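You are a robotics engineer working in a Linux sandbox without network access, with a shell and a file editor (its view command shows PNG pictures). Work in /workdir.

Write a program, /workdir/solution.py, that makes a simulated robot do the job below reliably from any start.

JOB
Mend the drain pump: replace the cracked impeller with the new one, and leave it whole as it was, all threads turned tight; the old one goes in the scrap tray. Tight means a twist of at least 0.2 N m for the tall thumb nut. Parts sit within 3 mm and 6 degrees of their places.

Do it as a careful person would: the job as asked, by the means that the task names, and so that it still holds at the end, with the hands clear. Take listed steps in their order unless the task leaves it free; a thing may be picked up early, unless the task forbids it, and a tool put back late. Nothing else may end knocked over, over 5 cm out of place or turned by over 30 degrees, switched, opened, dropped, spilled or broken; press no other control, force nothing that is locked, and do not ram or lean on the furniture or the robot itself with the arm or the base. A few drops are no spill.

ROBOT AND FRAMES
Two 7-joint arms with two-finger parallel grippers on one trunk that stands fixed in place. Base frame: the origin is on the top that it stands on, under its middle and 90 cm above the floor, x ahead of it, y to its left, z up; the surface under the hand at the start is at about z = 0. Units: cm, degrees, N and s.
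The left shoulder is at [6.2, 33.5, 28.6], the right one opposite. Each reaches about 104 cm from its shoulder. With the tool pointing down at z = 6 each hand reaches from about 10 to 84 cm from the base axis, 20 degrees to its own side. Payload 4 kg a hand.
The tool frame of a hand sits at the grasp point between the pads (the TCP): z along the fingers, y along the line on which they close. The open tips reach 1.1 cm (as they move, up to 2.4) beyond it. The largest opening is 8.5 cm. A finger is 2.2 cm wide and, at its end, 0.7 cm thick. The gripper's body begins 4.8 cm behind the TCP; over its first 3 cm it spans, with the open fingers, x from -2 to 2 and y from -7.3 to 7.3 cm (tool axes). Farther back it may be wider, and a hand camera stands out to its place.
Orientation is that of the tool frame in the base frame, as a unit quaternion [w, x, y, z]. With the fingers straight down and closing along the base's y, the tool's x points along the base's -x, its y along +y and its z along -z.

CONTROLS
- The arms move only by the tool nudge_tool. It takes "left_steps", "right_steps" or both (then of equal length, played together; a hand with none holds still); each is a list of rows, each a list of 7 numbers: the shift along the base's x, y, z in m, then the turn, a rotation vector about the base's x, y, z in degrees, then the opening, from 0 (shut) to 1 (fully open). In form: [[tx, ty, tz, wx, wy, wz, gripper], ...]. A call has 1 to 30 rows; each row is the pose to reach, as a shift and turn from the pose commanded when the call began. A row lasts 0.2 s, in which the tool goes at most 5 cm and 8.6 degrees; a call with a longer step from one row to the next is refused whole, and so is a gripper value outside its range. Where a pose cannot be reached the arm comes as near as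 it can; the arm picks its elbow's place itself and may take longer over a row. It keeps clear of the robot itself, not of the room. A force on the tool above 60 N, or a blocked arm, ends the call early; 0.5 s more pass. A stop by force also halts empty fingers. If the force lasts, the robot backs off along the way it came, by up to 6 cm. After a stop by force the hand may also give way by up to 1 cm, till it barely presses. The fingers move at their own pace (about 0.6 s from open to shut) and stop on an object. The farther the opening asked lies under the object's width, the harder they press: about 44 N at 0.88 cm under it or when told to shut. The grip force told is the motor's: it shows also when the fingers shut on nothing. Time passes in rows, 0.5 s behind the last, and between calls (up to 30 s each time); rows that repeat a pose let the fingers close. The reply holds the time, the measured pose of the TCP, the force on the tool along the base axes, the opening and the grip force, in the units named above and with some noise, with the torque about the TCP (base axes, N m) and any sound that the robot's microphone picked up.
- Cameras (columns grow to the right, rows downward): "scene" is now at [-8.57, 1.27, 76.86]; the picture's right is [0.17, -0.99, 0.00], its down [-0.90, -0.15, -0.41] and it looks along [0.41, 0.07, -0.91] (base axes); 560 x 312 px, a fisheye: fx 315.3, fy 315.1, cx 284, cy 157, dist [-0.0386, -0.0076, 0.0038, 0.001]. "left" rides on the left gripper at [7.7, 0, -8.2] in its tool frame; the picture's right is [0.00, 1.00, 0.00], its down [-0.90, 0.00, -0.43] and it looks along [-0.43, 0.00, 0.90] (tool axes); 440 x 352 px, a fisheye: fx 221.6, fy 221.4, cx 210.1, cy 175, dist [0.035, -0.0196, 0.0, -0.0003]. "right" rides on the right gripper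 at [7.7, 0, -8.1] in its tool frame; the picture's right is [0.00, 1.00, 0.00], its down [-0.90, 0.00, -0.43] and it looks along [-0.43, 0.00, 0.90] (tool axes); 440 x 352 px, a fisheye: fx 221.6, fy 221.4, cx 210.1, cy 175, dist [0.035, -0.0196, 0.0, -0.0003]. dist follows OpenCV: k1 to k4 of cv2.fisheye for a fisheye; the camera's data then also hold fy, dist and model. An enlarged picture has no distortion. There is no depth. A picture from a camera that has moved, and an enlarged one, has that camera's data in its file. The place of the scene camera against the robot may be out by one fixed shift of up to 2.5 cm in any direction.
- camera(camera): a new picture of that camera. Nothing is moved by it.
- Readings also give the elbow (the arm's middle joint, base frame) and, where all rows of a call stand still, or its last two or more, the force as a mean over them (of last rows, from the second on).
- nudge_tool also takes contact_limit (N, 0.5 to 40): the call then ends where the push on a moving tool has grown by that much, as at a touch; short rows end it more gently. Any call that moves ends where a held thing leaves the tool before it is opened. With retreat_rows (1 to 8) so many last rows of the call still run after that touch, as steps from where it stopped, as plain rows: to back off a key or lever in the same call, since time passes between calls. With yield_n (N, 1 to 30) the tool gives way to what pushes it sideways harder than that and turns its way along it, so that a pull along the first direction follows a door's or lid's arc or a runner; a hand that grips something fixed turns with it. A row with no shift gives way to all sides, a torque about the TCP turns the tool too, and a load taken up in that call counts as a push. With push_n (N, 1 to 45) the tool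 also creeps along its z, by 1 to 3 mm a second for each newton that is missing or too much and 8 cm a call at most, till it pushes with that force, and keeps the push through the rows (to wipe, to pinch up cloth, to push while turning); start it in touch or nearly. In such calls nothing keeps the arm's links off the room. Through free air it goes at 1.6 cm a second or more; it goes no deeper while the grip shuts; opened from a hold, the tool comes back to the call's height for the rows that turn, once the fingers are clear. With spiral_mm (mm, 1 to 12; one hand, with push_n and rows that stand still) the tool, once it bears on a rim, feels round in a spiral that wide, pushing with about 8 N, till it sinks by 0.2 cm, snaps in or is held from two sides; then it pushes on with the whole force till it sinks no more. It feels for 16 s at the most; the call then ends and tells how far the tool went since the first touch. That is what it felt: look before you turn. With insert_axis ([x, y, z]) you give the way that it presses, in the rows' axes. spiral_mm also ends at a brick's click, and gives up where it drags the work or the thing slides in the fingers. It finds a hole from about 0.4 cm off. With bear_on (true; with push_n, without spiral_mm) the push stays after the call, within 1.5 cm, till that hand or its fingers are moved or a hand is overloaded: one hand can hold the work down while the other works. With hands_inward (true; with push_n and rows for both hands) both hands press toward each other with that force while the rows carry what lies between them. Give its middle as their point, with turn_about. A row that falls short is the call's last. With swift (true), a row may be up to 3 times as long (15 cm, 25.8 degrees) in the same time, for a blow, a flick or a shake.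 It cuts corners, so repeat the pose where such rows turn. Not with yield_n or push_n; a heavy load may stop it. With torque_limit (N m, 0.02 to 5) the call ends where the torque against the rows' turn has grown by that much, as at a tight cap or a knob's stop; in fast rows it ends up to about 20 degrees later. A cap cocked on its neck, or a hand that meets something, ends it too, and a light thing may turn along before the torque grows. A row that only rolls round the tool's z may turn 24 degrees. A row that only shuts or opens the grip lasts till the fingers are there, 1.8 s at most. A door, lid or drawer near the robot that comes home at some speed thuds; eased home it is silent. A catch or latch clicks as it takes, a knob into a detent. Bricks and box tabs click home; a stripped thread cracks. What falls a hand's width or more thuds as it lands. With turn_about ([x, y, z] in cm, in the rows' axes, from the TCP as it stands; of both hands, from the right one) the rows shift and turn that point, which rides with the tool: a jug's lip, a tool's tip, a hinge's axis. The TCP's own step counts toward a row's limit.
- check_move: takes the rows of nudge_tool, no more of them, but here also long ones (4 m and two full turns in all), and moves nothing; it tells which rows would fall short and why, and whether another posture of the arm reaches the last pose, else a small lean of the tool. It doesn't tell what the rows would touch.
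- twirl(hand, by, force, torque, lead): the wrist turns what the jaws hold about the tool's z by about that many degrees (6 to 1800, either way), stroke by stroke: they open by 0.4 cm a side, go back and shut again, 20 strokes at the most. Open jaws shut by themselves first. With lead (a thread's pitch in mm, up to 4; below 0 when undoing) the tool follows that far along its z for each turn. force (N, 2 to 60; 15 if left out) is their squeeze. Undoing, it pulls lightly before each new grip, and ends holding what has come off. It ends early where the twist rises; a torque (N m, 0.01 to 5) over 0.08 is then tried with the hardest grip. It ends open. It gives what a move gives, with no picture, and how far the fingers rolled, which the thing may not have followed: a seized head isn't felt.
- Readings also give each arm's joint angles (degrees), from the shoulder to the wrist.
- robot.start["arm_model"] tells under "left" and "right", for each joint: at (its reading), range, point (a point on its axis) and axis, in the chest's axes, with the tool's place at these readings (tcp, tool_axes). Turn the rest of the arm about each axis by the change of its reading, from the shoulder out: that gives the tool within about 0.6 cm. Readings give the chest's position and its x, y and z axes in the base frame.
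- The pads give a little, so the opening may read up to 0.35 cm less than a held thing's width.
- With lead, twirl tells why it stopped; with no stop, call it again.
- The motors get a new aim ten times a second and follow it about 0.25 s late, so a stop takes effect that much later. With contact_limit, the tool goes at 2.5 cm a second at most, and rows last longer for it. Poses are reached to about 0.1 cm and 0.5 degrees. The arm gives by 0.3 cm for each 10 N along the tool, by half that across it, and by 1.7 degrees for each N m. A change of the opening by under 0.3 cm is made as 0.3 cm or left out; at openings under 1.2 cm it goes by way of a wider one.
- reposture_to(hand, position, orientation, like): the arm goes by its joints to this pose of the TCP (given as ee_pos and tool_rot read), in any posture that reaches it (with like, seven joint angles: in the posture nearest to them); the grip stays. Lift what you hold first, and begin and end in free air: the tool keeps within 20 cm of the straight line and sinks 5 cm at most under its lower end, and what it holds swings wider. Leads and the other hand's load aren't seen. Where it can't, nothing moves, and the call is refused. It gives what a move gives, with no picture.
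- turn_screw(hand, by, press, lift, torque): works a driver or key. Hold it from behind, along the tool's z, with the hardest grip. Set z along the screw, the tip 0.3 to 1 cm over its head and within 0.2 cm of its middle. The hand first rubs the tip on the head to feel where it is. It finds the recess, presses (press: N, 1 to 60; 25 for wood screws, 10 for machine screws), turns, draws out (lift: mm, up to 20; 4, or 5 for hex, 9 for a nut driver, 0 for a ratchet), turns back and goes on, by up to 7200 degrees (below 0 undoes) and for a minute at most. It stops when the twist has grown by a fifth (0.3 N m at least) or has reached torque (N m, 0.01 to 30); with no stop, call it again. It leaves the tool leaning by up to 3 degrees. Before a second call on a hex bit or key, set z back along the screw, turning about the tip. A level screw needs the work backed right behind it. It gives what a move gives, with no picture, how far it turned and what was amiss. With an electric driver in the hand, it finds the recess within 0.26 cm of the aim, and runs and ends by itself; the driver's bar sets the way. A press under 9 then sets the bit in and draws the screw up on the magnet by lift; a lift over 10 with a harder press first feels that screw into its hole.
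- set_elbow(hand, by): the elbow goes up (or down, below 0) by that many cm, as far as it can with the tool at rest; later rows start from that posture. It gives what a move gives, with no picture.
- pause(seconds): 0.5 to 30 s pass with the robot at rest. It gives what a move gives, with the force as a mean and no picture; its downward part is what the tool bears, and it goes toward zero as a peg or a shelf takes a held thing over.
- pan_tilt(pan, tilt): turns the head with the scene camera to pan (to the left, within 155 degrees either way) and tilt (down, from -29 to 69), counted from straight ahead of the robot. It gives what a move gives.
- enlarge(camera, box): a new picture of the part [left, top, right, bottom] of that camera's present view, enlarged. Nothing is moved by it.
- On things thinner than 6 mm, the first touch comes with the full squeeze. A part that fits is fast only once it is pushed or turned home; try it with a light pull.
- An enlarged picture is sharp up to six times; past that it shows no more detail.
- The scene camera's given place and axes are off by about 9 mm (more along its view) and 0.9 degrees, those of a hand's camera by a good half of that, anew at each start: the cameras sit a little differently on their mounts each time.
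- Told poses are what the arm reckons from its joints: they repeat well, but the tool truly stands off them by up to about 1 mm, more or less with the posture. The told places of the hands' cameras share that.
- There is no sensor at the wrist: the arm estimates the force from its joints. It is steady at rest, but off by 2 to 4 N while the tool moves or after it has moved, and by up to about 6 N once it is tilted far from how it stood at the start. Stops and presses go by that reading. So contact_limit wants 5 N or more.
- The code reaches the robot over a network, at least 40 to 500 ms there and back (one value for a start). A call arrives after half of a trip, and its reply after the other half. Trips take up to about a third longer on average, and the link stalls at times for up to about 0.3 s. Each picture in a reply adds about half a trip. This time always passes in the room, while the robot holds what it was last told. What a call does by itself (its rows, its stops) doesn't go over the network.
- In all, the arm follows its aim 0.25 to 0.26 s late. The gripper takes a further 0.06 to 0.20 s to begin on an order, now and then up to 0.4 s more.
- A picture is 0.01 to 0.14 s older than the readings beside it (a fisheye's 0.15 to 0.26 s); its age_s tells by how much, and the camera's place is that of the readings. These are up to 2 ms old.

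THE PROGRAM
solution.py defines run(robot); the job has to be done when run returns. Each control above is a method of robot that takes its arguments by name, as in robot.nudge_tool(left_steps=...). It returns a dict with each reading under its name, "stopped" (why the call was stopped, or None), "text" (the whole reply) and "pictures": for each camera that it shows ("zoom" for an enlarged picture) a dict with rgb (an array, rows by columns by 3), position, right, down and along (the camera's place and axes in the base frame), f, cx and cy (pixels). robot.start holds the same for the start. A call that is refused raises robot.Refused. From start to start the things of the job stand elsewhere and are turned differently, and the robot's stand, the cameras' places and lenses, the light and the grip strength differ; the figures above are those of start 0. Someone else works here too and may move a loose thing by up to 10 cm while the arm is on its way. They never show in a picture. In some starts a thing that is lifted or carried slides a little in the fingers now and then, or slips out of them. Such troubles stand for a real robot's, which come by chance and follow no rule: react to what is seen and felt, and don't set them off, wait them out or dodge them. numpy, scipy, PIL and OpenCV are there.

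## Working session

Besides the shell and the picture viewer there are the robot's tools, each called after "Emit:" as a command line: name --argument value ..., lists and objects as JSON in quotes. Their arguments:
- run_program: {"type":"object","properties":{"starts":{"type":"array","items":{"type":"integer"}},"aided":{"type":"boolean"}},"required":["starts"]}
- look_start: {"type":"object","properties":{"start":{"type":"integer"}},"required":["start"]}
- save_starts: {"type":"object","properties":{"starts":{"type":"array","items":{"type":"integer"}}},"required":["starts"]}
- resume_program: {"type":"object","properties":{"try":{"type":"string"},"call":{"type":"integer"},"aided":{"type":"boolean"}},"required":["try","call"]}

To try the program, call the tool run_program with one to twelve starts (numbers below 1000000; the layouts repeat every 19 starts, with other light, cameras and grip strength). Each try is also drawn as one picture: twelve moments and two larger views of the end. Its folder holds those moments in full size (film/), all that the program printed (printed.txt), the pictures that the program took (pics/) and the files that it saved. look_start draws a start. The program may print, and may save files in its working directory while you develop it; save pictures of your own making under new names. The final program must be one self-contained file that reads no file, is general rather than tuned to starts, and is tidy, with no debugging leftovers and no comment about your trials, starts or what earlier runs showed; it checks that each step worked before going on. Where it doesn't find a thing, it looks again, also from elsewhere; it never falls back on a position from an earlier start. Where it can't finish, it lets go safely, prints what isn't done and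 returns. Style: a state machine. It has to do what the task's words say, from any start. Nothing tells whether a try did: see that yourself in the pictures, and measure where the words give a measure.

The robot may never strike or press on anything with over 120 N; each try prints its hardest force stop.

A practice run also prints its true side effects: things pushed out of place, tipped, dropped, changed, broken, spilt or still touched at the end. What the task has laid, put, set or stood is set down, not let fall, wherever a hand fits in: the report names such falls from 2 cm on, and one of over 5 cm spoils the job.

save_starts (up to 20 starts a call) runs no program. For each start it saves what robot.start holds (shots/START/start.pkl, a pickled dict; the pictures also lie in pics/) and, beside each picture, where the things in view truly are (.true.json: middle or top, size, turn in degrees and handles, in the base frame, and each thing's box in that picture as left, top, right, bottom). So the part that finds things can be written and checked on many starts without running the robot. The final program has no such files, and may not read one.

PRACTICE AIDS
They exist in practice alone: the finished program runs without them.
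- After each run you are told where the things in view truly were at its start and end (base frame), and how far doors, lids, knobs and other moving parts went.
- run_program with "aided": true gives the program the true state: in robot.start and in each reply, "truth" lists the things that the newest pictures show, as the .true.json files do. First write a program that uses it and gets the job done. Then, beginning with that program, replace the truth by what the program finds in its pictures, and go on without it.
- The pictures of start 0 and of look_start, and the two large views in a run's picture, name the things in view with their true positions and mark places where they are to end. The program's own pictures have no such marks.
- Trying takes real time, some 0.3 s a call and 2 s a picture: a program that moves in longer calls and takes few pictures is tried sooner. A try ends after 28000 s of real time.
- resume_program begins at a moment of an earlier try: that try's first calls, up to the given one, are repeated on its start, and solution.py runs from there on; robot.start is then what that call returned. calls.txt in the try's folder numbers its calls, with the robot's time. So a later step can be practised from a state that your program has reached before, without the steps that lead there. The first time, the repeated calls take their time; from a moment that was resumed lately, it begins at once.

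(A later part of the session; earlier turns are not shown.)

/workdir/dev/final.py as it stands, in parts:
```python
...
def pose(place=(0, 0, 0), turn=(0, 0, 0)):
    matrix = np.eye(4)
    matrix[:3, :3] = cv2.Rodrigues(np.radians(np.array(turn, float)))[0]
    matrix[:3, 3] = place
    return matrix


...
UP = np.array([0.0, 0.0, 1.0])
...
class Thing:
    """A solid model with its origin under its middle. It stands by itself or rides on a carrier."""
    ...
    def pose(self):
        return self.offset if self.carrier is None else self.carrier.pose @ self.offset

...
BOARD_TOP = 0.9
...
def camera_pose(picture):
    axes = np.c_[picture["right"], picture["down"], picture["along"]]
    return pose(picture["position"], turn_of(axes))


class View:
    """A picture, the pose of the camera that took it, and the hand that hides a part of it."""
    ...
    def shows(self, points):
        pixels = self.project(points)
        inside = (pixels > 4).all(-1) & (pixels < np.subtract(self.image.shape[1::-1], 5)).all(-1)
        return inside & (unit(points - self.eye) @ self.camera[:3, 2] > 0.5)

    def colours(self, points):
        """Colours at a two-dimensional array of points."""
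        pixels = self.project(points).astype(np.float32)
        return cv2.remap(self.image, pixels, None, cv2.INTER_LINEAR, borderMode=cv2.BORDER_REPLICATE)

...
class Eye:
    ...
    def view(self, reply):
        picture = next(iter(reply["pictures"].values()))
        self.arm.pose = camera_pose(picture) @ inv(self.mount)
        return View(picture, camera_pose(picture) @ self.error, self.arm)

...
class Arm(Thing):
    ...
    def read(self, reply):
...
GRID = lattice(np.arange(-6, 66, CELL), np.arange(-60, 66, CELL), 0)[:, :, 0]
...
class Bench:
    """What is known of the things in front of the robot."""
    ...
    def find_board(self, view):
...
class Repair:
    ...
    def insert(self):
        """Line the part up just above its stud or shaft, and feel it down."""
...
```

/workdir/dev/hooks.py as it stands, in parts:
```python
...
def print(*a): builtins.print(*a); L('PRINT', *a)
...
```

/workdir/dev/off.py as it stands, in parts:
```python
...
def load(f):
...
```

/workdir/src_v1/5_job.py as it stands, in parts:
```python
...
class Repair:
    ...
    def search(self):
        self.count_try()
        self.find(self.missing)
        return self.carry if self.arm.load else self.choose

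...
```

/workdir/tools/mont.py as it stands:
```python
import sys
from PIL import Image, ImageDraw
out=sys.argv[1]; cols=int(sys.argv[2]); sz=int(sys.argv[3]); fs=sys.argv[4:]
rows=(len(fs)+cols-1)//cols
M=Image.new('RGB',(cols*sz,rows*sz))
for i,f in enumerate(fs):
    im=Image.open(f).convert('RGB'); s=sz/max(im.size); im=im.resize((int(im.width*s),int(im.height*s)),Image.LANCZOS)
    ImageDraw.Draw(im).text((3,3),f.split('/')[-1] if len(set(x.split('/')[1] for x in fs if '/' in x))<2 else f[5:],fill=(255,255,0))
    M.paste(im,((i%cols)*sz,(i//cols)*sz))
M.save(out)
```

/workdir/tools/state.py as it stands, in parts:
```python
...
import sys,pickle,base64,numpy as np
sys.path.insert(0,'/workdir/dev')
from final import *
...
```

```bash
cd /workdir; cat dev/off.py; python3 tools/mont.py /tmp/n2.png 4 400 runs/027_start202/pics/{381,382,399,400}_zoom.png runs/027_start203/pics/{348,349,366,367}_zoom.png
```

```text
# offline helpers: rebuild a Repair from a stored picture
from final import *
import final, pickle,time,sys,glob,re
np.set_printoptions(precision=2,suppress=True,linewidth=170)
class R: pass
_st=pickle.load(open('/workdir/shots/0/start.pkl','rb'))
def load(f):
    p=pickle.load(open(f,'rb')); rob=R(); rob.start=_st
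    rep=Repair(rob); b=rep.bench; arm=rep.arm
    arm.pose=p['tool']; arm.width=p['width']
    arm.solids=[Block(VAGUE,*(np.sort(bl,axis=0)+[[-0.1],[0.1]])) for bl in hand_blocks(arm.width)]
    names={t.name:t for t in b.things}; names['hand']=arm
    for n,(c,o) in p['state'].items():
        names[n].carrier=None if c is None else names[c]; names[n].offset=o
        if c=='hand': arm.load=names[n]
    if p['board'] is not None: b.board.solids=[Block(BLUE,*p['board'])]
    v=View(p['picture'],p['camera'],arm); rep.eye.zoom=lambda *a: v; rep.eye.whole=lambda: v
    return rep,v,p,names
def overlay(view,things,scene,out):
    im=view.picture['rgb'][:,:,::-1].copy()
    for th in things:
        for u,v in view.project(outline(view,th,scene).points): cv2.circle(im,(int(u*16),int(v*16)),10,(0,255,0),-1,cv2.LINE_AA,4)
    cv2.imwrite(out,im)
FITS=[]
_fit=final.fit
def _f2(*a):
    r=_fit(*a); FITS.append('%.2f/%d'%r); return r
final.fit=_f2
def yaw(t): return round(np.degrees(np.arctan2(t.pose[1,0],t.pose[0,0])),1)
```

View /tmp/n2.png

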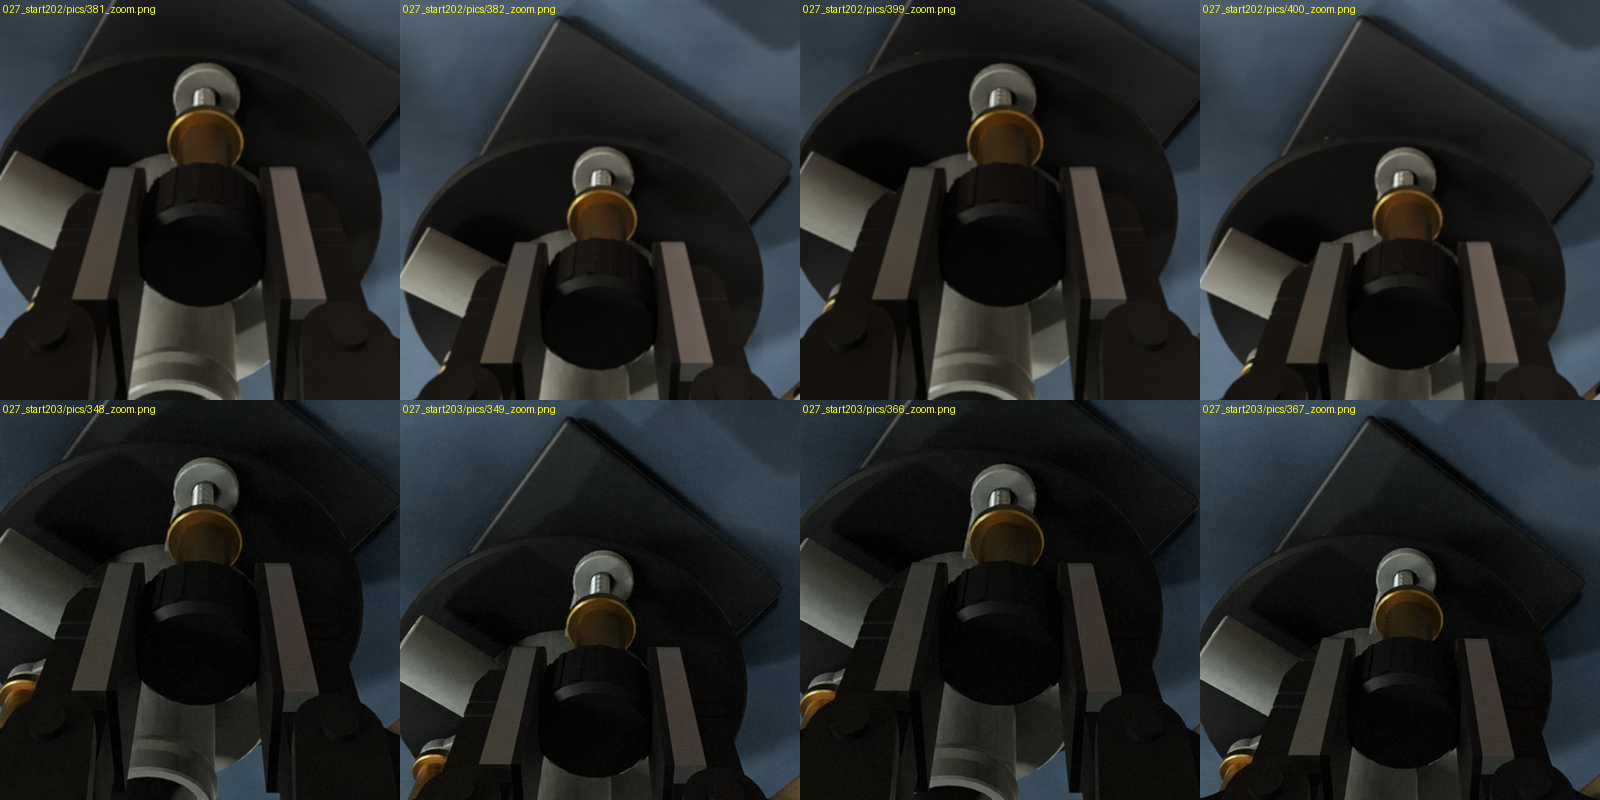

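```bash
cd /workdir; cat > /tmp/bias.py <<'E'
import re,glob,numpy as np,collections
num=r'\[\s*([-\d.]+)\s+([-\d.]+)\s+([-\d.]+)\s*\]'
out=collections.defaultdict(list)
for f in sorted(glob.glob('runs/01[4-9]_*/log.txt')+glob.glob('runs/02[0-2]_*/log.txt')):
    L=open(f).read().split('\n')
    for i,l in enumerate(L):
        m=re.match(r'== insert \[thumb nut (\d)',l)
        if not m: continue
        j=i+1
        while j<len(L) and not L[j].startswith('=='): j+=1
        blk=L[i+1:j]; nxt=L[j].split()[1] if j<len(L) else '?'
        a=[x for x in blk if 'see_load' in x and '| err' in x]; b=[x for x in blk if 'see pump' in x and '| err' in x]
        if not a or not b: continue
        en=np.array(re.search('err '+num,a[-1]).groups(),float); ep=np.array(re.search('err '+num,b[-1]).groups(),float)
        yn=float(re.search(r'yaw ([-\d.]+)',a[-1]).group(1))
        yp=float(re.search(r'yaw ([-\d.]+)',b[-1]).group(1)); ty=float(re.search(r'true yaw ([-\d.]+)',b[-1]).group(1))
        k=int(m.group(1)); ang=np.radians([0,115,-115][k-1]+ty)
        es=ep[:2]+5.4*np.radians(yp-ty)*np.array([-np.sin(ang),np.cos(ang)])
        pos=np.array(re.search('at '+num,a[-1]).groups(),float)
        bearing=np.arctan2(pos[1]+33.5,pos[0]-6.2); yaw=bearing+np.radians(60-180)
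        tx=-np.array([np.cos(yaw),np.sin(yaw)]); tyv=np.array([-np.sin(yaw),np.cos(yaw)])
        d=es-en[:2]      # where the nut truly goes, relative to the true stud
        out[k].append((d@tx,d@tyv,es@tx,en[:2]@tx,en[2],nxt!='screw'))
        if nxt!='screw': print(f,k,nxt,np.round([d@tx,d@tyv],2))
for k in sorted(out):
    a=np.array(out[k],float); print('nut',k,'n',len(a),'mean',a.mean(0).round(3),'sd',a.std(0).round(3),'min',a[:,0].min().round(2),'max',a[:,0].max().round(2))
E
python3 /tmp/bias.py
```

```text
runs/020_start38/log.txt 2 insert [0.07 0.09]
nut 1 n 13 mean [-0.004  0.024  0.113  0.117  0.038  0.   ] sd [0.067 0.048 0.124 0.092 0.057 0.   ] min -0.12 max 0.14
nut 2 n 13 mean [-0.054  0.028  0.031  0.085  0.004  0.077] sd [0.051 0.055 0.109 0.094 0.039 0.266] min -0.11 max 0.07
nut 3 n 12 mean [-0.026  0.036  0.076  0.102  0.02   0.   ] sd [0.078 0.025 0.109 0.097 0.071 0.   ] min -0.17 max 0.07
```

Emit:
run_program --starts '[301,402,503,604,705,806,907,1008]' --aided false

```text
start 301: the program ran to its end; ended at 1740 s after 370 calls; force stops 0; side effects: none; picture: runs/028_start301/film.png
truly, at the start (base frame, cm): pump motor middle [33.5, 11.0, 5.4], turned -90.0 degrees; new impeller middle [31.5, -20.0, 1.8], turned -90.0 degrees; pump housing middle [33.6, 11.0, 10.4], turned -90.0 degrees; tall thumb nut middle [38.9, 11.0, 9.9], turned -90.0 degrees; tall thumb nut middle [31.2, 15.9, 9.9], turned -90.0 degrees; tall thumb nut middle [31.2, 6.1, 9.9], turned -90.0 degrees; scrap top [28.5, 30.0, 1.3], turned -90.0 degrees; starch trigger middle [45.4, 60.4, 18.1], turned to -0.0 degrees (shut 0.0, open 20.0); stain remover trigger middle [61.5, 59.7, 18.1], turned to -0.0 degrees (shut 0.0, open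 20.0); starch spray bottle middle [48.9, 61.0, 11.6], turned -170.0 degrees; stain remover spray bottle middle [64.9, 61.0, 11.6], turned -160.0 degrees; iron heat dial middle [62.5, 28.5, 7.9], turned to 0.0 degrees (shut 0.0, open 270.0); leaflet middle [59.0, -12.8, 13.7], turned -90.0 degrees; blue project board middle [34.5, 11.0, 0.5], turned -90.0 degrees; iron middle [62.5, 30.0, 7.6], turned -90.0 degrees; clothes brush middle [31.0, 61.0, 1.8], turned -176.0 degrees
truly, at the end (base frame, cm): pump motor middle [33.5, 11.1, 5.4], turned -90.0 degrees; new impeller middle [33.5, 11.1, 8.2], turned -90.0 degrees; pump housing middle [33.6, 11.1, 10.4], turned -90.0 degrees; shaft cap middle [33.5, 11.1, 9.9], turned -90.0 degrees; tall thumb nut middle [38.9, 11.1, 9.9], turned -90.0 degrees; tall thumb nut middle [31.2, 16.0, 9.9], turned -127.0 degrees; tall thumb nut middle [31.2, 6.2, 9.9], turned -115.0 degrees; cracked impeller middle [28.5, 30.0, 2.2], turned -50.0 degrees; scrap top [28.5, 30.0, 1.3], turned -90.0 degrees; starch trigger middle [45.4, 60.4, 18.1], turned to -0.0 degrees (shut 0.0, open 20.0); starch spray bottle middle [48.9, 61.0, 11.6], turned -170.0 degrees; blue project board middle [34.5, 11.0, 0.5], turned -90.0 degrees; scrap tray middle [28.5, 30.0, 2.3], turned -90.0 degrees; clothes brush middle [31.0, 61.0, 1.8], turned -176.0 degrees; stain remover trigger middle [61.5, 59.7, 18.1], turned to -0.0 degrees (shut 0.0, open 20.0); iron heat dial middle [62.5, 28.5, 7.9], turned to 0.0 degrees (shut 0.0, open 270.0)
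truly, parts that move: starch trigger turns from 0 (shut) to 20 (open) degrees: -0 at the start, -0 to -0 on the way, -0 at the end; stain remover trigger turns from 0 (shut) to 20 (open) degrees: -0 at the start, -0 to -0 on the way, -0 at the end; iron heat dial turns from 0 (shut) to 270 (open) degrees: 0 at the start, 0 to 0 on the way, 0 at the end; steamer lid turns from 0 (shut) to 95 (open) degrees: -0 at the start, -0 to -0 on the way, -0 at the end; steam button slides from 0 (shut) to 3 (open) mm: -0 at the start, -0 to -0 on the way, -0 at the end; steamer switch turns from 0 (shut) to 50 (open) degrees: -0 at the start, -0 to -0 on the way, -0 at the end

start 402: the program ran to its end; ended at 1731 s after 369 calls; force stops 0; side effects: none; picture: runs/028_start402/film.png
truly, at the start (base frame, cm): pump motor middle [33.5, 11.0, 5.4], turned -90.0 degrees; new impeller middle [31.5, -20.0, 1.8], turned -90.0 degrees; pump housing middle [33.6, 11.0, 10.4], turned -90.0 degrees; tall thumb nut middle [38.9, 11.0, 9.9], turned -90.0 degrees; tall thumb nut middle [31.2, 15.9, 9.9], turned -90.0 degrees; tall thumb nut middle [31.2, 6.1, 9.9], turned -90.0 degrees; scrap top [28.5, 30.0, 1.3], turned -90.0 degrees; starch trigger middle [45.4, 60.3, 18.1], turned to -0.0 degrees (shut 0.0, open 20.0); blue project board middle [34.5, 11.0, 0.5], turned -90.0 degrees; leaflet middle [59.0, -12.8, 13.7], turned -90.0 degrees; stain remover trigger middle [61.5, 59.7, 18.1], turned to -0.0 degrees (shut 0.0, open 20.0); iron heat dial middle [62.5, 28.5, 7.9], turned to 0.0 degrees (shut 0.0, open 270.0); starch spray bottle middle [48.9, 61.0, 11.6], turned -170.0 degrees; iron plug middle [72.8, -5.0, 17.2], turned -90.0 degrees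; iron cord middle [67.2, 1.9, 3.4]; stain remover spray bottle middle [64.9, 60.9, 11.6], turned -160.0 degrees
truly, at the end (base frame, cm): pump motor middle [33.5, 11.0, 5.4], turned -90.0 degrees; new impeller middle [33.6, 11.0, 8.2], turned -90.0 degrees; pump housing middle [33.6, 11.1, 10.4], turned -90.0 degrees; shaft cap middle [33.5, 11.0, 9.9], turned -93.0 degrees; tall thumb nut middle [38.9, 11.0, 9.9], turned -114.0 degrees; tall thumb nut middle [31.3, 15.9, 9.9], turned -126.0 degrees; tall thumb nut middle [31.3, 6.1, 9.9], turned -115.0 degrees; cracked impeller middle [28.6, 30.1, 2.2], turned -50.0 degrees; scrap top [28.5, 30.0, 1.3], turned -90.0 degrees; starch trigger middle [45.4, 60.3, 18.1], turned to -0.0 degrees (shut 0.0, open 20.0); starch spray bottle middle [48.9, 61.0, 11.6], turned -170.0 degrees; blue project board middle [34.5, 11.0, 0.5], turned -90.0 degrees; scrap tray middle [28.5, 30.0, 2.3], turned -90.0 degrees; clothes brush middle [31.0, 61.0, 1.8], turned -176.0 degrees; stain remover trigger middle [61.5, 59.7, 18.1], turned to -0.0 degrees (shut 0.0, open 20.0); iron heat dial middle [62.5, 28.5, 7.9], turned to 0.0 degrees (shut 0.0, open 270.0)
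truly, parts that move: starch trigger turns from 0 (shut) to 20 (open) degrees: -0 at the start, -0 to -0 on the way, -0 at the end; stain remover trigger turns from 0 (shut) to 20 (open) degrees: -0 at the start, -0 to -0 on the way, -0 at the end; iron heat dial turns from 0 (shut) to 270 (open) degrees: 0 at the start, 0 to 0 on the way, 0 at the end; steamer lid turns from 0 (shut) to 95 (open) degrees: -0 at the start, -0 to -0 on the way, -0 at the end; steam button slides from 0 (shut) to 3 (open) mm: -0 at the start, -0 to -0 on the way, -0 at the end

start 503: the program ran to its end; ended at 1872 s after 369 calls; force stops 0; side effects: none; picture: runs/028_start503/film.png
truly, at the start (base frame, cm): pump motor middle [28.5, 11.0, 5.4], turned -90.0 degrees; new impeller middle [26.5, -20.0, 1.8], turned -90.0 degrees; pump housing middle [28.6, 11.0, 10.4], turned -90.0 degrees; shaft cap middle [28.5, 11.0, 9.9], turned -90.0 degrees; tall thumb nut middle [33.9, 11.0, 9.9], turned -90.0 degrees; tall thumb nut middle [26.2, 15.9, 9.9], turned -90.0 degrees; tall thumb nut middle [26.2, 6.1, 9.9], turned -90.0 degrees; cracked impeller middle [28.5, 11.0, 8.2], turned -90.0 degrees; scrap top [23.5, 30.0, 1.3], turned -90.0 degrees; starch trigger middle [40.4, 60.3, 18.1], turned to -0.0 degrees (shut 0.0, open 20.0); leaflet middle [54.0, -12.8, 13.7], turned -90.0 degrees; stain remover trigger middle [56.5, 59.7, 18.1], turned to -0.0 degrees (shut 0.0, open 20.0); blue project board middle [29.5, 11.0, 0.5], turned -90.0 degrees; iron plug middle [67.8, -5.0, 17.2], turned -90.0 degrees; starch spray bottle middle [43.9, 61.0, 11.6], turned -170.0 degrees; iron heat dial middle [57.5, 28.5, 7.9], turned to 0.0 degrees (shut 0.0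, open 270.0)
truly, at the end (base frame, cm): pump motor middle [28.6, 11.1, 5.4], turned -90.0 degrees; new impeller middle [28.6, 11.1, 8.2], turned -90.0 degrees; pump housing middle [28.7, 11.1, 10.4], turned -90.0 degrees; shaft cap middle [28.6, 11.1, 9.9], turned -90.0 degrees; tall thumb nut middle [34.0, 11.1, 9.9], turned -101.0 degrees; tall thumb nut middle [26.3, 16.0, 9.9], turned -129.0 degrees; tall thumb nut middle [26.3, 6.2, 9.9], turned -142.0 degrees; cracked impeller middle [23.5, 29.9, 2.2], turned -49.0 degrees; scrap top [23.5, 30.0, 1.3], turned -90.0 degrees; starch trigger middle [40.4, 60.3, 18.1], turned to -0.0 degrees (shut 0.0, open 20.0); starch spray bottle middle [43.9, 61.0, 11.6], turned -170.0 degrees; stain remover trigger middle [56.5, 59.7, 18.1], turned to -0.0 degrees (shut 0.0, open 20.0); blue project board middle [29.5, 11.0, 0.5], turned -90.0 degrees; scrap tray middle [23.5, 30.0, 2.3], turned -90.0 degrees; clothes brush middle [26.0, 61.0, 1.8], turned -176.0 degrees; iron heat dial middle [57.5, 28.5, 7.9], turned to 0.0 degrees (shut 0.0, open 270.0)
truly, parts that move: starch trigger turns from 0 (shut) to 20 (open) degrees: -0 at the start, -0 to -0 on the way, -0 at the end; stain remover trigger turns from 0 (shut) to 20 (open) degrees: -0 at the start, -0 to -0 on the way, -0 at the end; iron heat dial turns from 0 (shut) to 270 (open) degrees: 0 at the start, 0 to 0 on the way, 0 at the end; steamer lid turns from 0 (shut) to 95 (open) degrees: -0 at the start, -0 to -0 on the way, -0 at the end; steam button slides from 0 (shut) to 3 (open) mm: -0 at the start, -0 to -0 on the way, -0 at the end

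start 604: the program ran to its end; ended at 1736 s after 411 calls; force stops 0; side effects: none; picture: runs/028_start604/film.png
truly, at the start (base frame, cm): pump motor middle [28.5, 11.0, 5.4], turned -90.0 degrees; new impeller middle [26.5, -20.0, 1.8], turned -90.0 degrees; pump housing middle [28.6, 11.0, 10.4], turned -90.0 degrees; shaft cap middle [28.5, 11.0, 9.9], turned -90.0 degrees; tall thumb nut middle [33.9, 11.0, 9.9], turned -90.0 degrees; tall thumb nut middle [26.2, 15.9, 9.9], turned -90.0 degrees; tall thumb nut middle [26.2, 6.1, 9.9], turned -90.0 degrees; cracked impeller middle [28.5, 11.0, 8.2], turned -90.0 degrees; scrap top [23.5, 30.0, 1.3], turned -90.0 degrees; starch trigger middle [40.4, 60.3, 18.1], turned to -0.0 degrees (shut 0.0, open 20.0); stain remover trigger middle [56.5, 59.7, 18.1], turned to -0.0 degrees (shut 0.0, open 20.0); starch spray bottle middle [43.9, 61.0, 11.6], turned -170.0 degrees; stain remover spray bottle middle [59.9, 60.9, 11.6], turned -160.0 degrees; clothes brush middle [26.0, 61.0, 1.8], turned -176.0 degrees; leaflet middle [54.0, -12.8, 13.7], turned -90.0 degrees; iron plug middle [67.8, -5.0, 17.2], turned -90.0 degrees
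truly, at the end (base frame, cm): pump motor middle [28.6, 10.9, 5.4], turned -90.0 degrees; new impeller middle [28.6, 10.9, 8.2], turned -90.0 degrees; pump housing middle [28.7, 11.0, 10.4], turned -90.0 degrees; shaft cap middle [28.6, 10.9, 9.9], turned 10.0 degrees; tall thumb nut middle [34.0, 10.9, 9.9], turned -101.0 degrees; tall thumb nut middle [26.3, 15.8, 9.9], turned -152.0 degrees; tall thumb nut middle [26.3, 6.1, 9.9], turned -126.0 degrees; cracked impeller middle [23.6, 30.0, 2.2], turned -50.0 degrees; scrap top [23.5, 30.0, 1.3], turned -90.0 degrees; starch trigger middle [40.4, 60.3, 18.1], turned to -0.0 degrees (shut 0.0, open 20.0); starch spray bottle middle [43.9, 61.0, 11.6], turned -170.0 degrees; stain remover trigger middle [56.5, 59.7, 18.1], turned to -0.0 degrees (shut 0.0, open 20.0); blue project board middle [29.5, 11.0, 0.5], turned -90.0 degrees; scrap tray middle [23.5, 30.0, 2.3], turned -90.0 degrees; clothes brush middle [26.0, 61.0, 1.8], turned -176.0 degrees; iron heat dial middle [57.5, 28.5, 7.9], turned to 0.0 degrees (shut 0.0, open 270.0)
truly, parts that move: starch trigger turns from 0 (shut) to 20 (open) degrees: -0 at the start, -0 to -0 on the way, -0 at the end; stain remover trigger turns from 0 (shut) to 20 (open) degrees: -0 at the start, -0 to -0 on the way, -0 at the end; iron heat dial turns from 0 (shut) to 270 (open) degrees: 0 at the start, 0 to 0 on the way, 0 at the end; steamer lid turns from 0 (shut) to 95 (open) degrees: -0 at the start, -0 to -0 on the way, -0 at the end; steam button slides from 0 (shut) to 3 (open) mm: -0 at the start, -0 to -0 on the way, -0 at the end

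start 705: the program ran to its end; ended at 1781 s after 384 calls; force stops 0; side effects: none; picture: runs/028_start705/film.png
truly, at the start (base frame, cm): pump motor middle [28.5, 11.0, 5.4], turned -90.0 degrees; new impeller middle [26.5, -20.0, 1.8], turned -90.0 degrees; pump housing middle [28.6, 11.0, 10.4], turned -90.0 degrees; shaft cap middle [28.5, 11.0, 9.9], turned -90.0 degrees; tall thumb nut middle [33.9, 11.0, 9.9], turned -90.0 degrees; tall thumb nut middle [26.2, 15.9, 9.9], turned -90.0 degrees; tall thumb nut middle [26.2, 6.1, 9.9], turned -90.0 degrees; cracked impeller middle [28.5, 11.0, 8.2], turned -90.0 degrees; scrap top [23.5, 30.0, 1.3], turned -90.0 degrees; starch trigger middle [40.4, 60.3, 18.1], turned to -0.0 degrees (shut 0.0, open 20.0); stain remover trigger middle [56.5, 59.7, 18.1], turned to -0.0 degrees (shut 0.0, open 20.0); starch spray bottle middle [43.9, 61.0, 11.6], turned -170.0 degrees; stain remover spray bottle middle [59.9, 60.9, 11.6], turned -160.0 degrees; blue project board middle [29.5, 11.0, 0.5], turned -90.0 degrees; leaflet middle [54.0, -12.8, 13.7], turned -90.0 degrees; iron heat dial middle [57.5, 28.5, 7.9], turned to 0.0 degrees (shut 0.0, open 270.0)
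truly, at the end (base frame, cm): pump motor middle [28.7, 11.0, 5.4], turned -90.0 degrees; new impeller middle [28.7, 11.0, 8.2], turned -91.0 degrees; pump housing middle [28.9, 11.0, 10.4], turned -90.0 degrees; shaft cap middle [28.7, 11.0, 9.9], turned 79.0 degrees; tall thumb nut middle [34.1, 11.0, 9.9], turned -117.0 degrees; tall thumb nut middle [26.4, 15.9, 9.9], turned -129.0 degrees; tall thumb nut middle [26.4, 6.1, 9.9], turned -137.0 degrees; cracked impeller middle [23.8, 30.1, 2.2], turned -50.0 degrees; scrap top [23.5, 30.0, 1.3], turned -90.0 degrees; starch trigger middle [40.4, 60.3, 18.1], turned to -0.0 degrees (shut 0.0, open 20.0); starch spray bottle middle [43.9, 61.0, 11.6], turned -170.0 degrees; stain remover trigger middle [56.5, 59.7, 18.1], turned to -0.0 degrees (shut 0.0, open 20.0); blue project board middle [29.5, 11.0, 0.5], turned -90.0 degrees; scrap tray middle [23.5, 30.0, 2.3], turned -90.0 degrees; clothes brush middle [26.0, 61.0, 1.8], turned -176.0 degrees; iron heat dial middle [57.5, 28.5, 7.9], turned to 0.0 degrees (shut 0.0, open 270.0)
truly, parts that move: starch trigger turns from 0 (shut) to 20 (open) degrees: -0 at the start, -0 to -0 on the way, -0 at the end; stain remover trigger turns from 0 (shut) to 20 (open) degrees: -0 at the start, -0 to -0 on the way, -0 at the end; iron heat dial turns from 0 (shut) to 270 (open) degrees: 0 at the start, 0 to 0 on the way, 0 at the end; steamer lid turns from 0 (shut) to 95 (open) degrees: -0 at the start, -0 to -0 on the way, -0 at the end

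start 806: the program ran to its end; ended at 40 s after 22 calls; force stops 0; side effects: none; picture: runs/028_start806/film.png
truly, at the start (base frame, cm): pump motor middle [28.5, 11.0, 5.4], turned -90.0 degrees; new impeller middle [26.5, -20.0, 1.8], turned -90.0 degrees; pump housing middle [28.6, 11.0, 10.4], turned -90.0 degrees; shaft cap middle [28.5, 11.0, 9.9], turned -90.0 degrees; tall thumb nut middle [33.9, 11.0, 9.9], turned -90.0 degrees; tall thumb nut middle [26.2, 15.9, 9.9], turned -90.0 degrees; tall thumb nut middle [26.2, 6.1, 9.9], turned -90.0 degrees; cracked impeller middle [28.5, 11.0, 8.2], turned -90.0 degrees; scrap top [23.5, 30.0, 1.3], turned -90.0 degrees; starch trigger middle [40.4, 60.3, 18.1], turned to -0.0 degrees (shut 0.0, open 20.0); stain remover trigger middle [56.5, 59.7, 18.1], turned to -0.0 degrees (shut 0.0, open 20.0); starch spray bottle middle [43.9, 61.0, 11.6], turned -170.0 degrees; stain remover spray bottle middle [59.9, 60.9, 11.6], turned -160.0 degrees; leaflet middle [54.0, -12.8, 13.7], turned -90.0 degrees; iron heat dial middle [57.5, 28.5, 7.9], turned to 0.0 degrees (shut 0.0, open 270.0); blue project board middle [29.5, 11.0, 0.5], turned -90.0 degrees
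truly, at the end (base frame, cm): pump motor middle [28.5, 11.0, 5.4], turned -90.0 degrees; new impeller middle [26.5, -20.0, 1.8], turned -90.0 degrees; pump housing middle [28.6, 11.0, 10.4], turned -90.0 degrees; tall thumb nut middle [33.9, 11.0, 9.9], turned -90.0 degrees; tall thumb nut middle [26.2, 15.9, 9.9], turned -90.0 degrees; tall thumb nut middle [26.2, 6.1, 9.9], turned -90.0 degrees; scrap top [23.5, 30.0, 1.3], turned -90.0 degrees; starch trigger middle [40.4, 60.3, 18.1], turned to -0.0 degrees (shut 0.0, open 20.0); starch spray bottle middle [43.9, 61.0, 11.6], turned -170.0 degrees; stain remover trigger middle [56.5, 59.7, 18.1], turned to -0.0 degrees (shut 0.0, open 20.0); clothes brush middle [26.0, 61.0, 1.8], turned -176.0 degrees; blue project board middle [29.5, 11.0, 0.5], turned -90.0 degrees; stain remover spray bottle middle [59.9, 60.9, 11.6], turned -160.0 degrees; leaflet middle [54.0, -12.8, 13.7], turned -90.0 degrees; scrap tray middle [23.5, 30.0, 2.3], turned -90.0 degrees; iron heat dial middle [57.5, 28.5, 7.9], turned to 0.0 degrees (shut 0.0, open 270.0)
truly, parts that move: starch trigger turns from 0 (shut) to 20 (open) degrees: -0 at the start, -0 to -0 on the way, -0 at the end; stain remover trigger turns from 0 (shut) to 20 (open) degrees: -0 at the start, -0 to -0 on the way, -0 at the end; iron heat dial turns from 0 (shut) to 270 (open) degrees: 0 at the start, 0 to 0 on the way, 0 at the end; steamer lid turns from 0 (shut) to 95 (open) degrees: -0 at the start, -0 to -0 on the way, -0 at the end; steam button slides from 0 (shut) to 3 (open) mm: -0 at the start, -0 to -0 on the way, -0 at the end; steamer switch turns from 0 (shut) to 50 (open) degrees: -0 at the start, -0 to -0 on the way, -0 at the end
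Stopping: can't find the board
Not done: the thumb nut 1 is not set aside.
Not done: the thumb nut 2 is not set aside.
Not done: the thumb nut 3 is not set aside.
Not done: the housing is not set aside.
Not done: the shaft cap is not set aside.
Not done: the cracked impeller is not put in the scrap tray.
Not done: the new impeller is not fitted.
Not done: the shaft cap is not fitted.
Not done: the housing is not fitted.
Not done: the thumb nut 3 is not fitted.
Not done: the thumb nut 2 is not fitted.
Not done: the thumb nut 1 is not fitted.

start 907: the program ran to its end; ended at 1697 s after 368 calls; force stops 0; side effects: none; picture: runs/028_start907/film.png
truly, at the start (base frame, cm): pump motor middle [28.5, 16.0, 5.4], turned -90.0 degrees; new impeller middle [26.5, -15.0, 1.8], turned -90.0 degrees; pump housing middle [28.6, 16.0, 10.4], turned -90.0 degrees; shaft cap middle [28.5, 16.0, 9.9], turned -90.0 degrees; tall thumb nut middle [33.9, 16.0, 9.9], turned -90.0 degrees; tall thumb nut middle [26.2, 20.9, 9.9], turned -90.0 degrees; tall thumb nut middle [26.2, 11.1, 9.9], turned -90.0 degrees; scrap top [23.5, 35.0, 1.3], turned -90.0 degrees; starch trigger middle [40.4, 65.3, 18.1], turned to -0.0 degrees (shut 0.0, open 20.0); stain remover trigger middle [56.5, 64.7, 18.1], turned to -0.0 degrees (shut 0.0, open 20.0); starch spray bottle middle [43.9, 66.0, 11.6], turned -170.0 degrees; iron heat dial middle [57.5, 33.5, 7.9], turned to 0.0 degrees (shut 0.0, open 270.0); iron middle [57.5, 35.0, 7.6], turned -90.0 degrees; stain remover spray bottle middle [59.9, 65.9, 11.6], turned -160.0 degrees; leaflet middle [54.0, -7.8, 13.7], turned -90.0 degrees; scrap tray middle [23.5, 35.0, 2.3], turned -90.0 degrees
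truly, at the end (base frame, cm): pump motor middle [28.6, 16.0, 5.4], turned -90.0 degrees; new impeller middle [28.6, 16.0, 8.2], turned -91.0 degrees; pump housing middle [28.7, 16.1, 10.4], turned -91.0 degrees; shaft cap middle [28.6, 16.0, 9.9], turned -91.0 degrees; tall thumb nut middle [34.0, 16.0, 9.9], turned -119.0 degrees; tall thumb nut middle [26.3, 20.9, 9.9], turned -128.0 degrees; tall thumb nut middle [26.3, 11.1, 9.9], turned -121.0 degrees; cracked impeller middle [23.6, 35.1, 2.2], turned -69.0 degrees; scrap top [23.5, 35.0, 1.3], turned -90.0 degrees; starch trigger middle [40.4, 65.3, 18.1], turned to -0.0 degrees (shut 0.0, open 20.0); starch spray bottle middle [43.9, 66.0, 11.6], turned -170.0 degrees; blue project board middle [29.5, 16.0, 0.5], turned -90.0 degrees; stain remover trigger middle [56.5, 64.7, 18.1], turned to -0.0 degrees (shut 0.0, open 20.0); clothes brush middle [26.0, 66.0, 1.8], turned -176.0 degrees; scrap tray middle [23.5, 35.0, 2.3], turned -90.0 degrees; iron heat dial middle [57.5, 33.5, 7.9], turned to 0.0 degrees (shut 0.0, open 270.0)
truly, parts that move: starch trigger turns from 0 (shut) to 20 (open) degrees: -0 at the start, -0 to -0 on the way, -0 at the end; stain remover trigger turns from 0 (shut) to 20 (open) degrees: -0 at the start, -0 to -0 on the way, -0 at the end; iron heat dial turns from 0 (shut) to 270 (open) degrees: 0 at the start, 0 to 0 on the way, 0 at the end; steamer lid turns from 0 (shut) to 95 (open) degrees: -0 at the start, -0 to -0 on the way, -0 at the end; steam button slides from 0 (shut) to 3 (open) mm: -0 at the start, -0 to -0 on the way, -0 at the end

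start 1008: the program ran to its end; ended at 1794 s after 371 calls; force stops 0; side effects: none; picture: runs/028_start1008/film.png
truly, at the start (base frame, cm): pump motor middle [28.5, 11.0, 5.4], turned -90.0 degrees; new impeller middle [26.5, -20.0, 1.8], turned -90.0 degrees; pump housing middle [28.6, 11.0, 10.4], turned -90.0 degrees; shaft cap middle [28.5, 11.0, 9.9], turned -90.0 degrees; tall thumb nut middle [33.9, 11.0, 9.9], turned -90.0 degrees; tall thumb nut middle [26.2, 15.9, 9.9], turned -90.0 degrees; tall thumb nut middle [26.2, 6.1, 9.9], turned -90.0 degrees; cracked impeller middle [28.5, 11.0, 8.2], turned -90.0 degrees; scrap top [23.5, 30.0, 1.3], turned -90.0 degrees; starch trigger middle [40.4, 60.3, 18.1], turned to -0.0 degrees (shut 0.0, open 20.0); stain remover trigger middle [56.5, 59.7, 18.1], turned to -0.0 degrees (shut 0.0, open 20.0); starch spray bottle middle [43.9, 61.0, 11.6], turned -170.0 degrees; iron heat dial middle [57.5, 28.5, 7.9], turned to 0.0 degrees (shut 0.0, open 270.0); stain remover spray bottle middle [59.9, 60.9, 11.6], turned -160.0 degrees; iron middle [57.5, 30.0, 7.6], turned -90.0 degrees; leaflet middle [54.0, -12.8, 13.7], turned -90.0 degrees
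truly, at the end (base frame, cm): pump motor middle [28.6, 11.0, 5.4], turned -90.0 degrees; new impeller middle [28.6, 11.0, 8.2], turned -90.0 degrees; pump housing middle [28.7, 11.0, 10.4], turned -89.0 degrees; shaft cap middle [28.6, 11.0, 9.9], turned -90.0 degrees; tall thumb nut middle [34.0, 11.0, 9.9], turned -112.0 degrees; tall thumb nut middle [26.2, 15.9, 9.9], turned -128.0 degrees; tall thumb nut middle [26.3, 6.1, 9.9], turned -138.0 degrees; cracked impeller middle [23.7, 30.1, 2.2], turned -50.0 degrees; scrap top [23.5, 30.0, 1.3], turned -90.0 degrees; starch trigger middle [40.4, 60.3, 18.1], turned to -0.0 degrees (shut 0.0, open 20.0); starch spray bottle middle [43.9, 61.0, 11.6], turned -170.0 degrees; stain remover trigger middle [56.5, 59.7, 18.1], turned to -0.0 degrees (shut 0.0, open 20.0); blue project board middle [29.5, 11.0, 0.5], turned -90.0 degrees; scrap tray middle [23.5, 30.0, 2.3], turned -90.0 degrees; clothes brush middle [26.0, 61.0, 1.8], turned -176.0 degrees; iron heat dial middle [57.5, 28.5, 7.9], turned to 0.0 degrees (shut 0.0, open 270.0)
truly, parts that move: starch trigger turns from 0 (shut) to 20 (open) degrees: -0 at the start, -0 to -0 on the way, -0 at the end; stain remover trigger turns from 0 (shut) to 20 (open) degrees: -0 at the start, -0 to -0 on the way, -0 at the end; iron heat dial turns from 0 (shut) to 270 (open) degrees: 0 at the start, 0 to 0 on the way, 0 at the end; steamer lid turns from 0 (shut) to 95 (open) degrees: -0 at the start, -0 to -0 on the way, -0 at the end
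```

```bash
cd /workdir; ls runs/028_start806/pics/*.png; python3 tools/mont.py /tmp/m806.png 4 400 runs/028_start806/pics/*.png
```

```text
runs/028_start806/pics/000_left.png
runs/028_start806/pics/000_right.png
runs/028_start806/pics/000_scene.png
runs/028_start806/pics/005_right.png
runs/028_start806/pics/008_right.png
runs/028_start806/pics/010_right.png
runs/028_start806/pics/013_right.png
runs/028_start806/pics/015_right.png
runs/028_start806/pics/018_right.png
runs/028_start806/pics/020_right.png
runs/028_start806/pics/023_right.png
runs/028_start806/pics/025_right.png
```

View /tmp/m806.png

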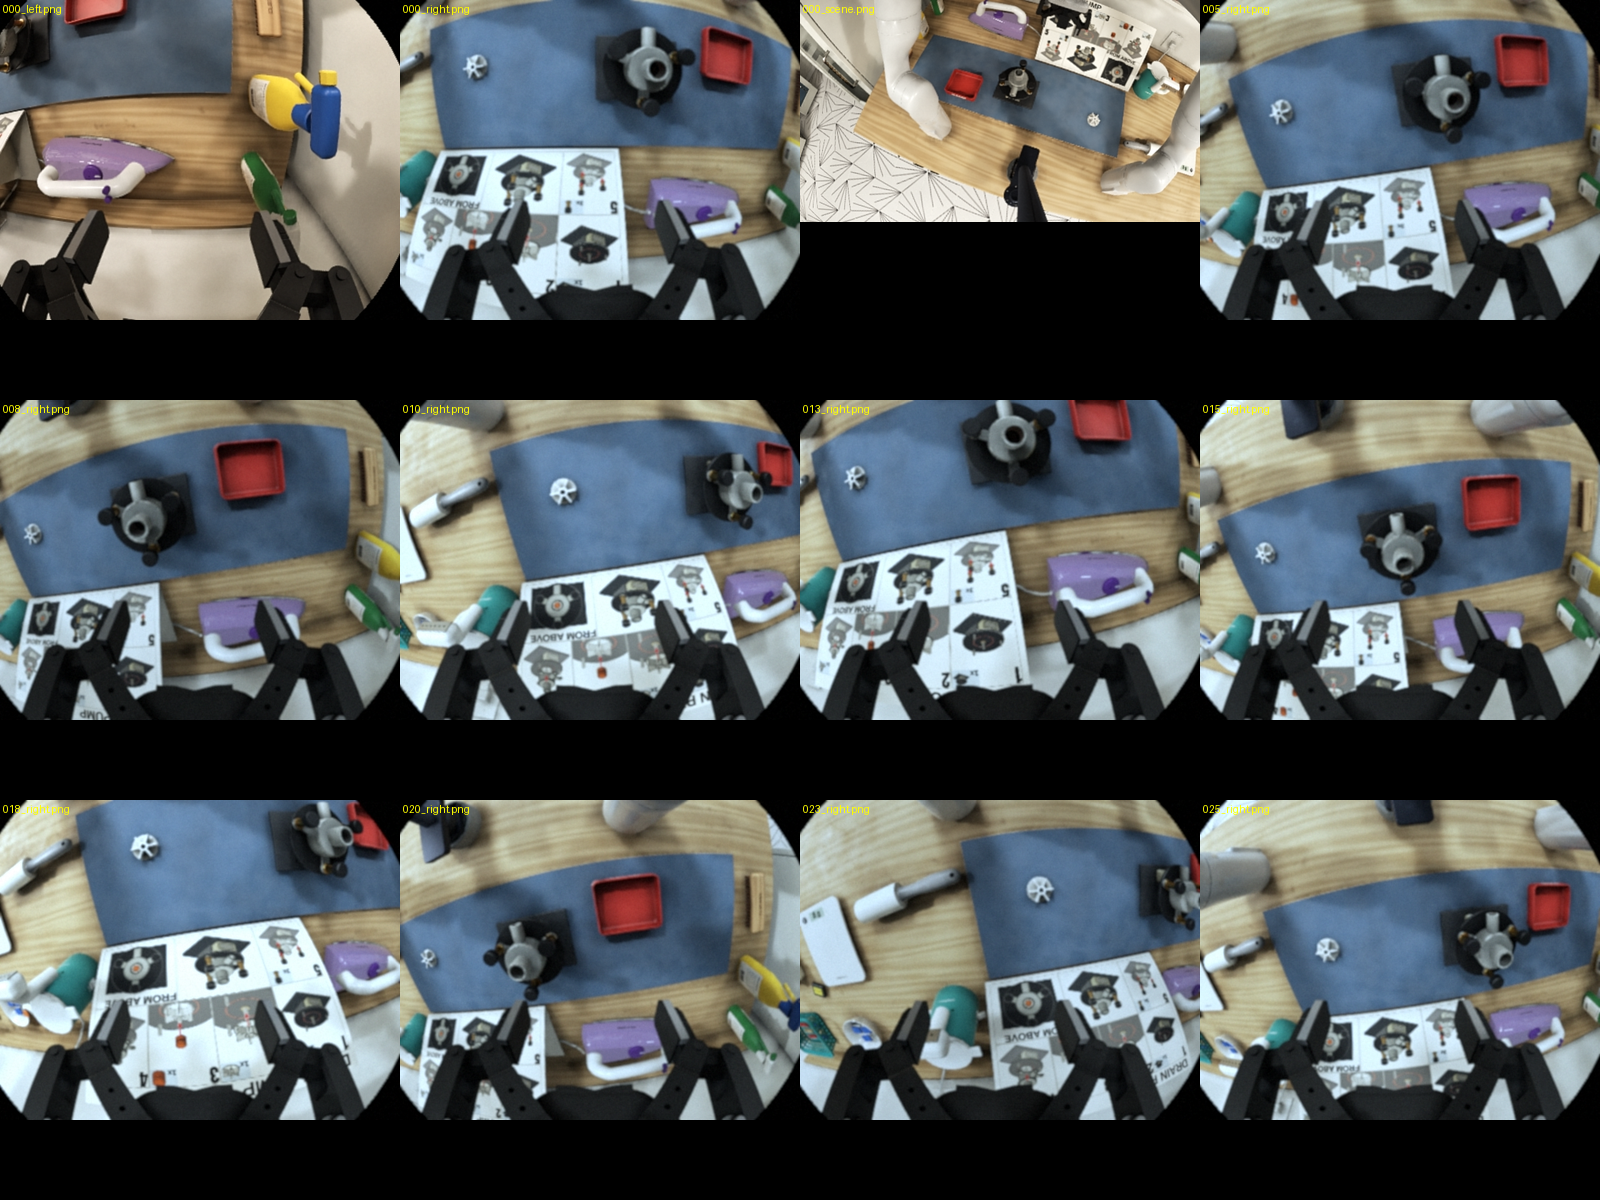

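```bash
cd /workdir; cat > dev/pics.py <<'E'
import sys, json, numpy as np
from PIL import Image
def picture(path):
    path=path[:-4] if path.endswith('.png') else path
    j=json.load(open(path+'.json')); j['rgb']=np.array(Image.open(path+'.png').convert('RGB'))
    for k in('position','right','down','along'): j[k]=np.array(j[k])
    return j
E
cat > /tmp/b806.py <<'E'
import sys; sys.path.insert(0,'/workdir/dev')
from final import *; from pics import picture
hand=Thing('hand',[],1,0); hand.pose=pose((0,0,500))
ims=[]
for f in('runs/028_start806/pics/005_right','runs/028_start907/pics/005_right'):
    j=picture(f); view=View(j,camera_pose(j),hand)
    points = GRID + BOARD_TOP * UP
    c=ndimage.gaussian_filter(view.colours(points), (2, 2, 0)); red, green, blue = np.moveaxis(c, -1, 0)
    bluish = view.shows(points) & (green > 1.01 * red) & (blue > green) & (blue > 6)
    b=Bench(hand); print(f,b.find_board(view),2*b.board.solids[0].corners[1])
    ims+= [(c**2).clip(0,255).astype(np.uint8),np.repeat(255*ndimage.binary_opening(bluish, iterations=5)[...,None],3,2).astype(np.uint8)]
cv2.imwrite('/tmp/b806.png',np.hstack(ims)[:,:,::-1])
E
python3 /tmp/b806.py
```

```text
runs/028_start806/pics/005_right False [112.19999695  48.89999771   1.8       ]
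runs/028_start907/pics/005_right True [29.40629768 86.53266144  1.8       ]
```

View /tmp/b806.png

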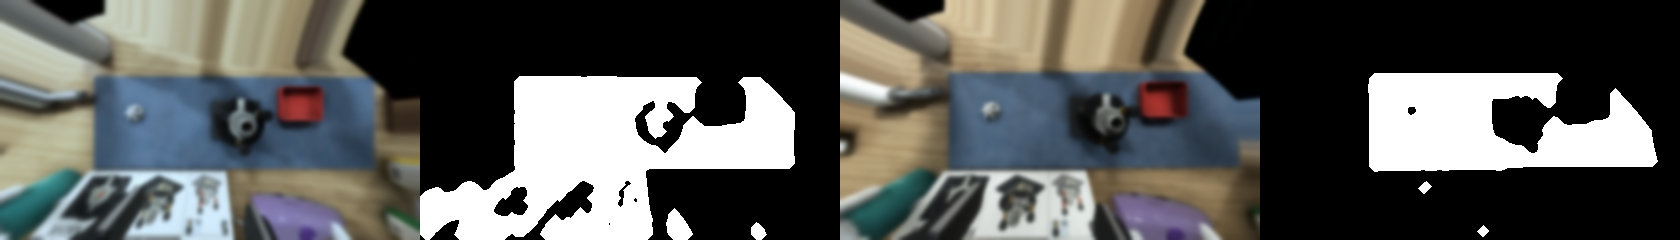

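Emit:
save_starts --starts '[806,2001,2002,2003,2004,2005,2006,2007,2008,2009,2010,2011,2012,2013,2014,2015,2016,2017,2018,2019]'

```text
shots/806: start.pkl, pics/000_scene.true.json, pics/000_right.true.json, pics/000_left.true.json
shots/2001: start.pkl, pics/000_scene.true.json, pics/000_right.true.json, pics/000_left.true.json
shots/2002: start.pkl, pics/000_scene.true.json, pics/000_right.true.json, pics/000_left.true.json
shots/2003: start.pkl, pics/000_scene.true.json, pics/000_right.true.json, pics/000_left.true.json
shots/2004: start.pkl, pics/000_scene.true.json, pics/000_right.true.json, pics/000_left.true.json
shots/2005: start.pkl, pics/000_scene.true.json, pics/000_right.true.json, pics/000_left.true.json
shots/2006: start.pkl, pics/000_scene.true.json, pics/000_right.true.json, pics/000_left.true.json
shots/2007: start.pkl, pics/000_scene.true.json, pics/000_right.true.json, pics/000_left.true.json
shots/2008: start.pkl, pics/000_scene.true.json, pics/000_right.true.json, pics/000_left.true.json
shots/2009: start.pkl, pics/000_scene.true.json, pics/000_right.true.json, pics/000_left.true.json
shots/2010: start.pkl, pics/000_scene.true.json, pics/000_right.true.json, pics/000_left.true.json
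shots/2011: start.pkl, pics/000_scene.true.json, pics/000_right.true.json, pics/000_left.true.json
shots/2012: start.pkl, pics/000_scene.true.json, pics/000_right.true.json, pics/000_left.true.json
shots/2013: start.pkl, pics/000_scene.true.json, pics/000_right.true.json, pics/000_left.true.json
shots/2014: start.pkl, pics/000_scene.true.json, pics/000_right.true.json, pics/000_left.true.json
shots/2015: start.pkl, pics/000_scene.true.json, pics/000_right.true.json, pics/000_left.true.json
shots/2016: start.pkl, pics/000_scene.true.json, pics/000_right.true.json, pics/000_left.true.json
shots/2017: start.pkl, pics/000_scene.true.json, pics/000_right.true.json, pics/000_left.true.json
shots/2018: start.pkl, pics/000_scene.true.json, pics/000_right.true.json, pics/000_left.true.json
shots/2019: start.pkl, pics/000_scene.true.json, pics/000_right.true.json, pics/000_left.true.json
```

Emit:
save_starts --starts '[2020,2021,2022,2023,2024,2025,2026,2027,2028,2029,2030,2031,2032,2033,2034,2035,2036,2037,2038,2039]'

```text
shots/2020: start.pkl, pics/000_scene.true.json, pics/000_right.true.json, pics/000_left.true.json
shots/2021: start.pkl, pics/000_scene.true.json, pics/000_right.true.json, pics/000_left.true.json
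shots/2022: start.pkl, pics/000_scene.true.json, pics/000_right.true.json, pics/000_left.true.json
shots/2023: start.pkl, pics/000_scene.true.json, pics/000_right.true.json, pics/000_left.true.json
shots/2024: start.pkl, pics/000_scene.true.json, pics/000_right.true.json, pics/000_left.true.json
shots/2025: start.pkl, pics/000_scene.true.json, pics/000_right.true.json, pics/000_left.true.json
shots/2026: start.pkl, pics/000_scene.true.json, pics/000_right.true.json, pics/000_left.true.json
shots/2027: start.pkl, pics/000_scene.true.json, pics/000_right.true.json, pics/000_left.true.json
shots/2028: start.pkl, pics/000_scene.true.json, pics/000_right.true.json, pics/000_left.true.json
shots/2029: start.pkl, pics/000_scene.true.json, pics/000_right.true.json, pics/000_left.true.json
shots/2030: start.pkl, pics/000_scene.true.json, pics/000_right.true.json, pics/000_left.true.json
shots/2031: start.pkl, pics/000_scene.true.json, pics/000_right.true.json, pics/000_left.true.json
shots/2032: start.pkl, pics/000_scene.true.json, pics/000_right.true.json, pics/000_left.true.json
shots/2033: start.pkl, pics/000_scene.true.json, pics/000_right.true.json, pics/000_left.true.json
shots/2034: start.pkl, pics/000_scene.true.json, pics/000_right.true.json, pics/000_left.true.json
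shots/2035: start.pkl, pics/000_scene.true.json, pics/000_right.true.json, pics/000_left.true.json
shots/2036: start.pkl, pics/000_scene.true.json, pics/000_right.true.json, pics/000_left.true.json
shots/2037: start.pkl, pics/000_scene.true.json, pics/000_right.true.json, pics/000_left.true.json
shots/2038: start.pkl, pics/000_scene.true.json, pics/000_right.true.json, pics/000_left.true.json
shots/2039: start.pkl, pics/000_scene.true.json, pics/000_right.true.json, pics/000_left.true.json
```

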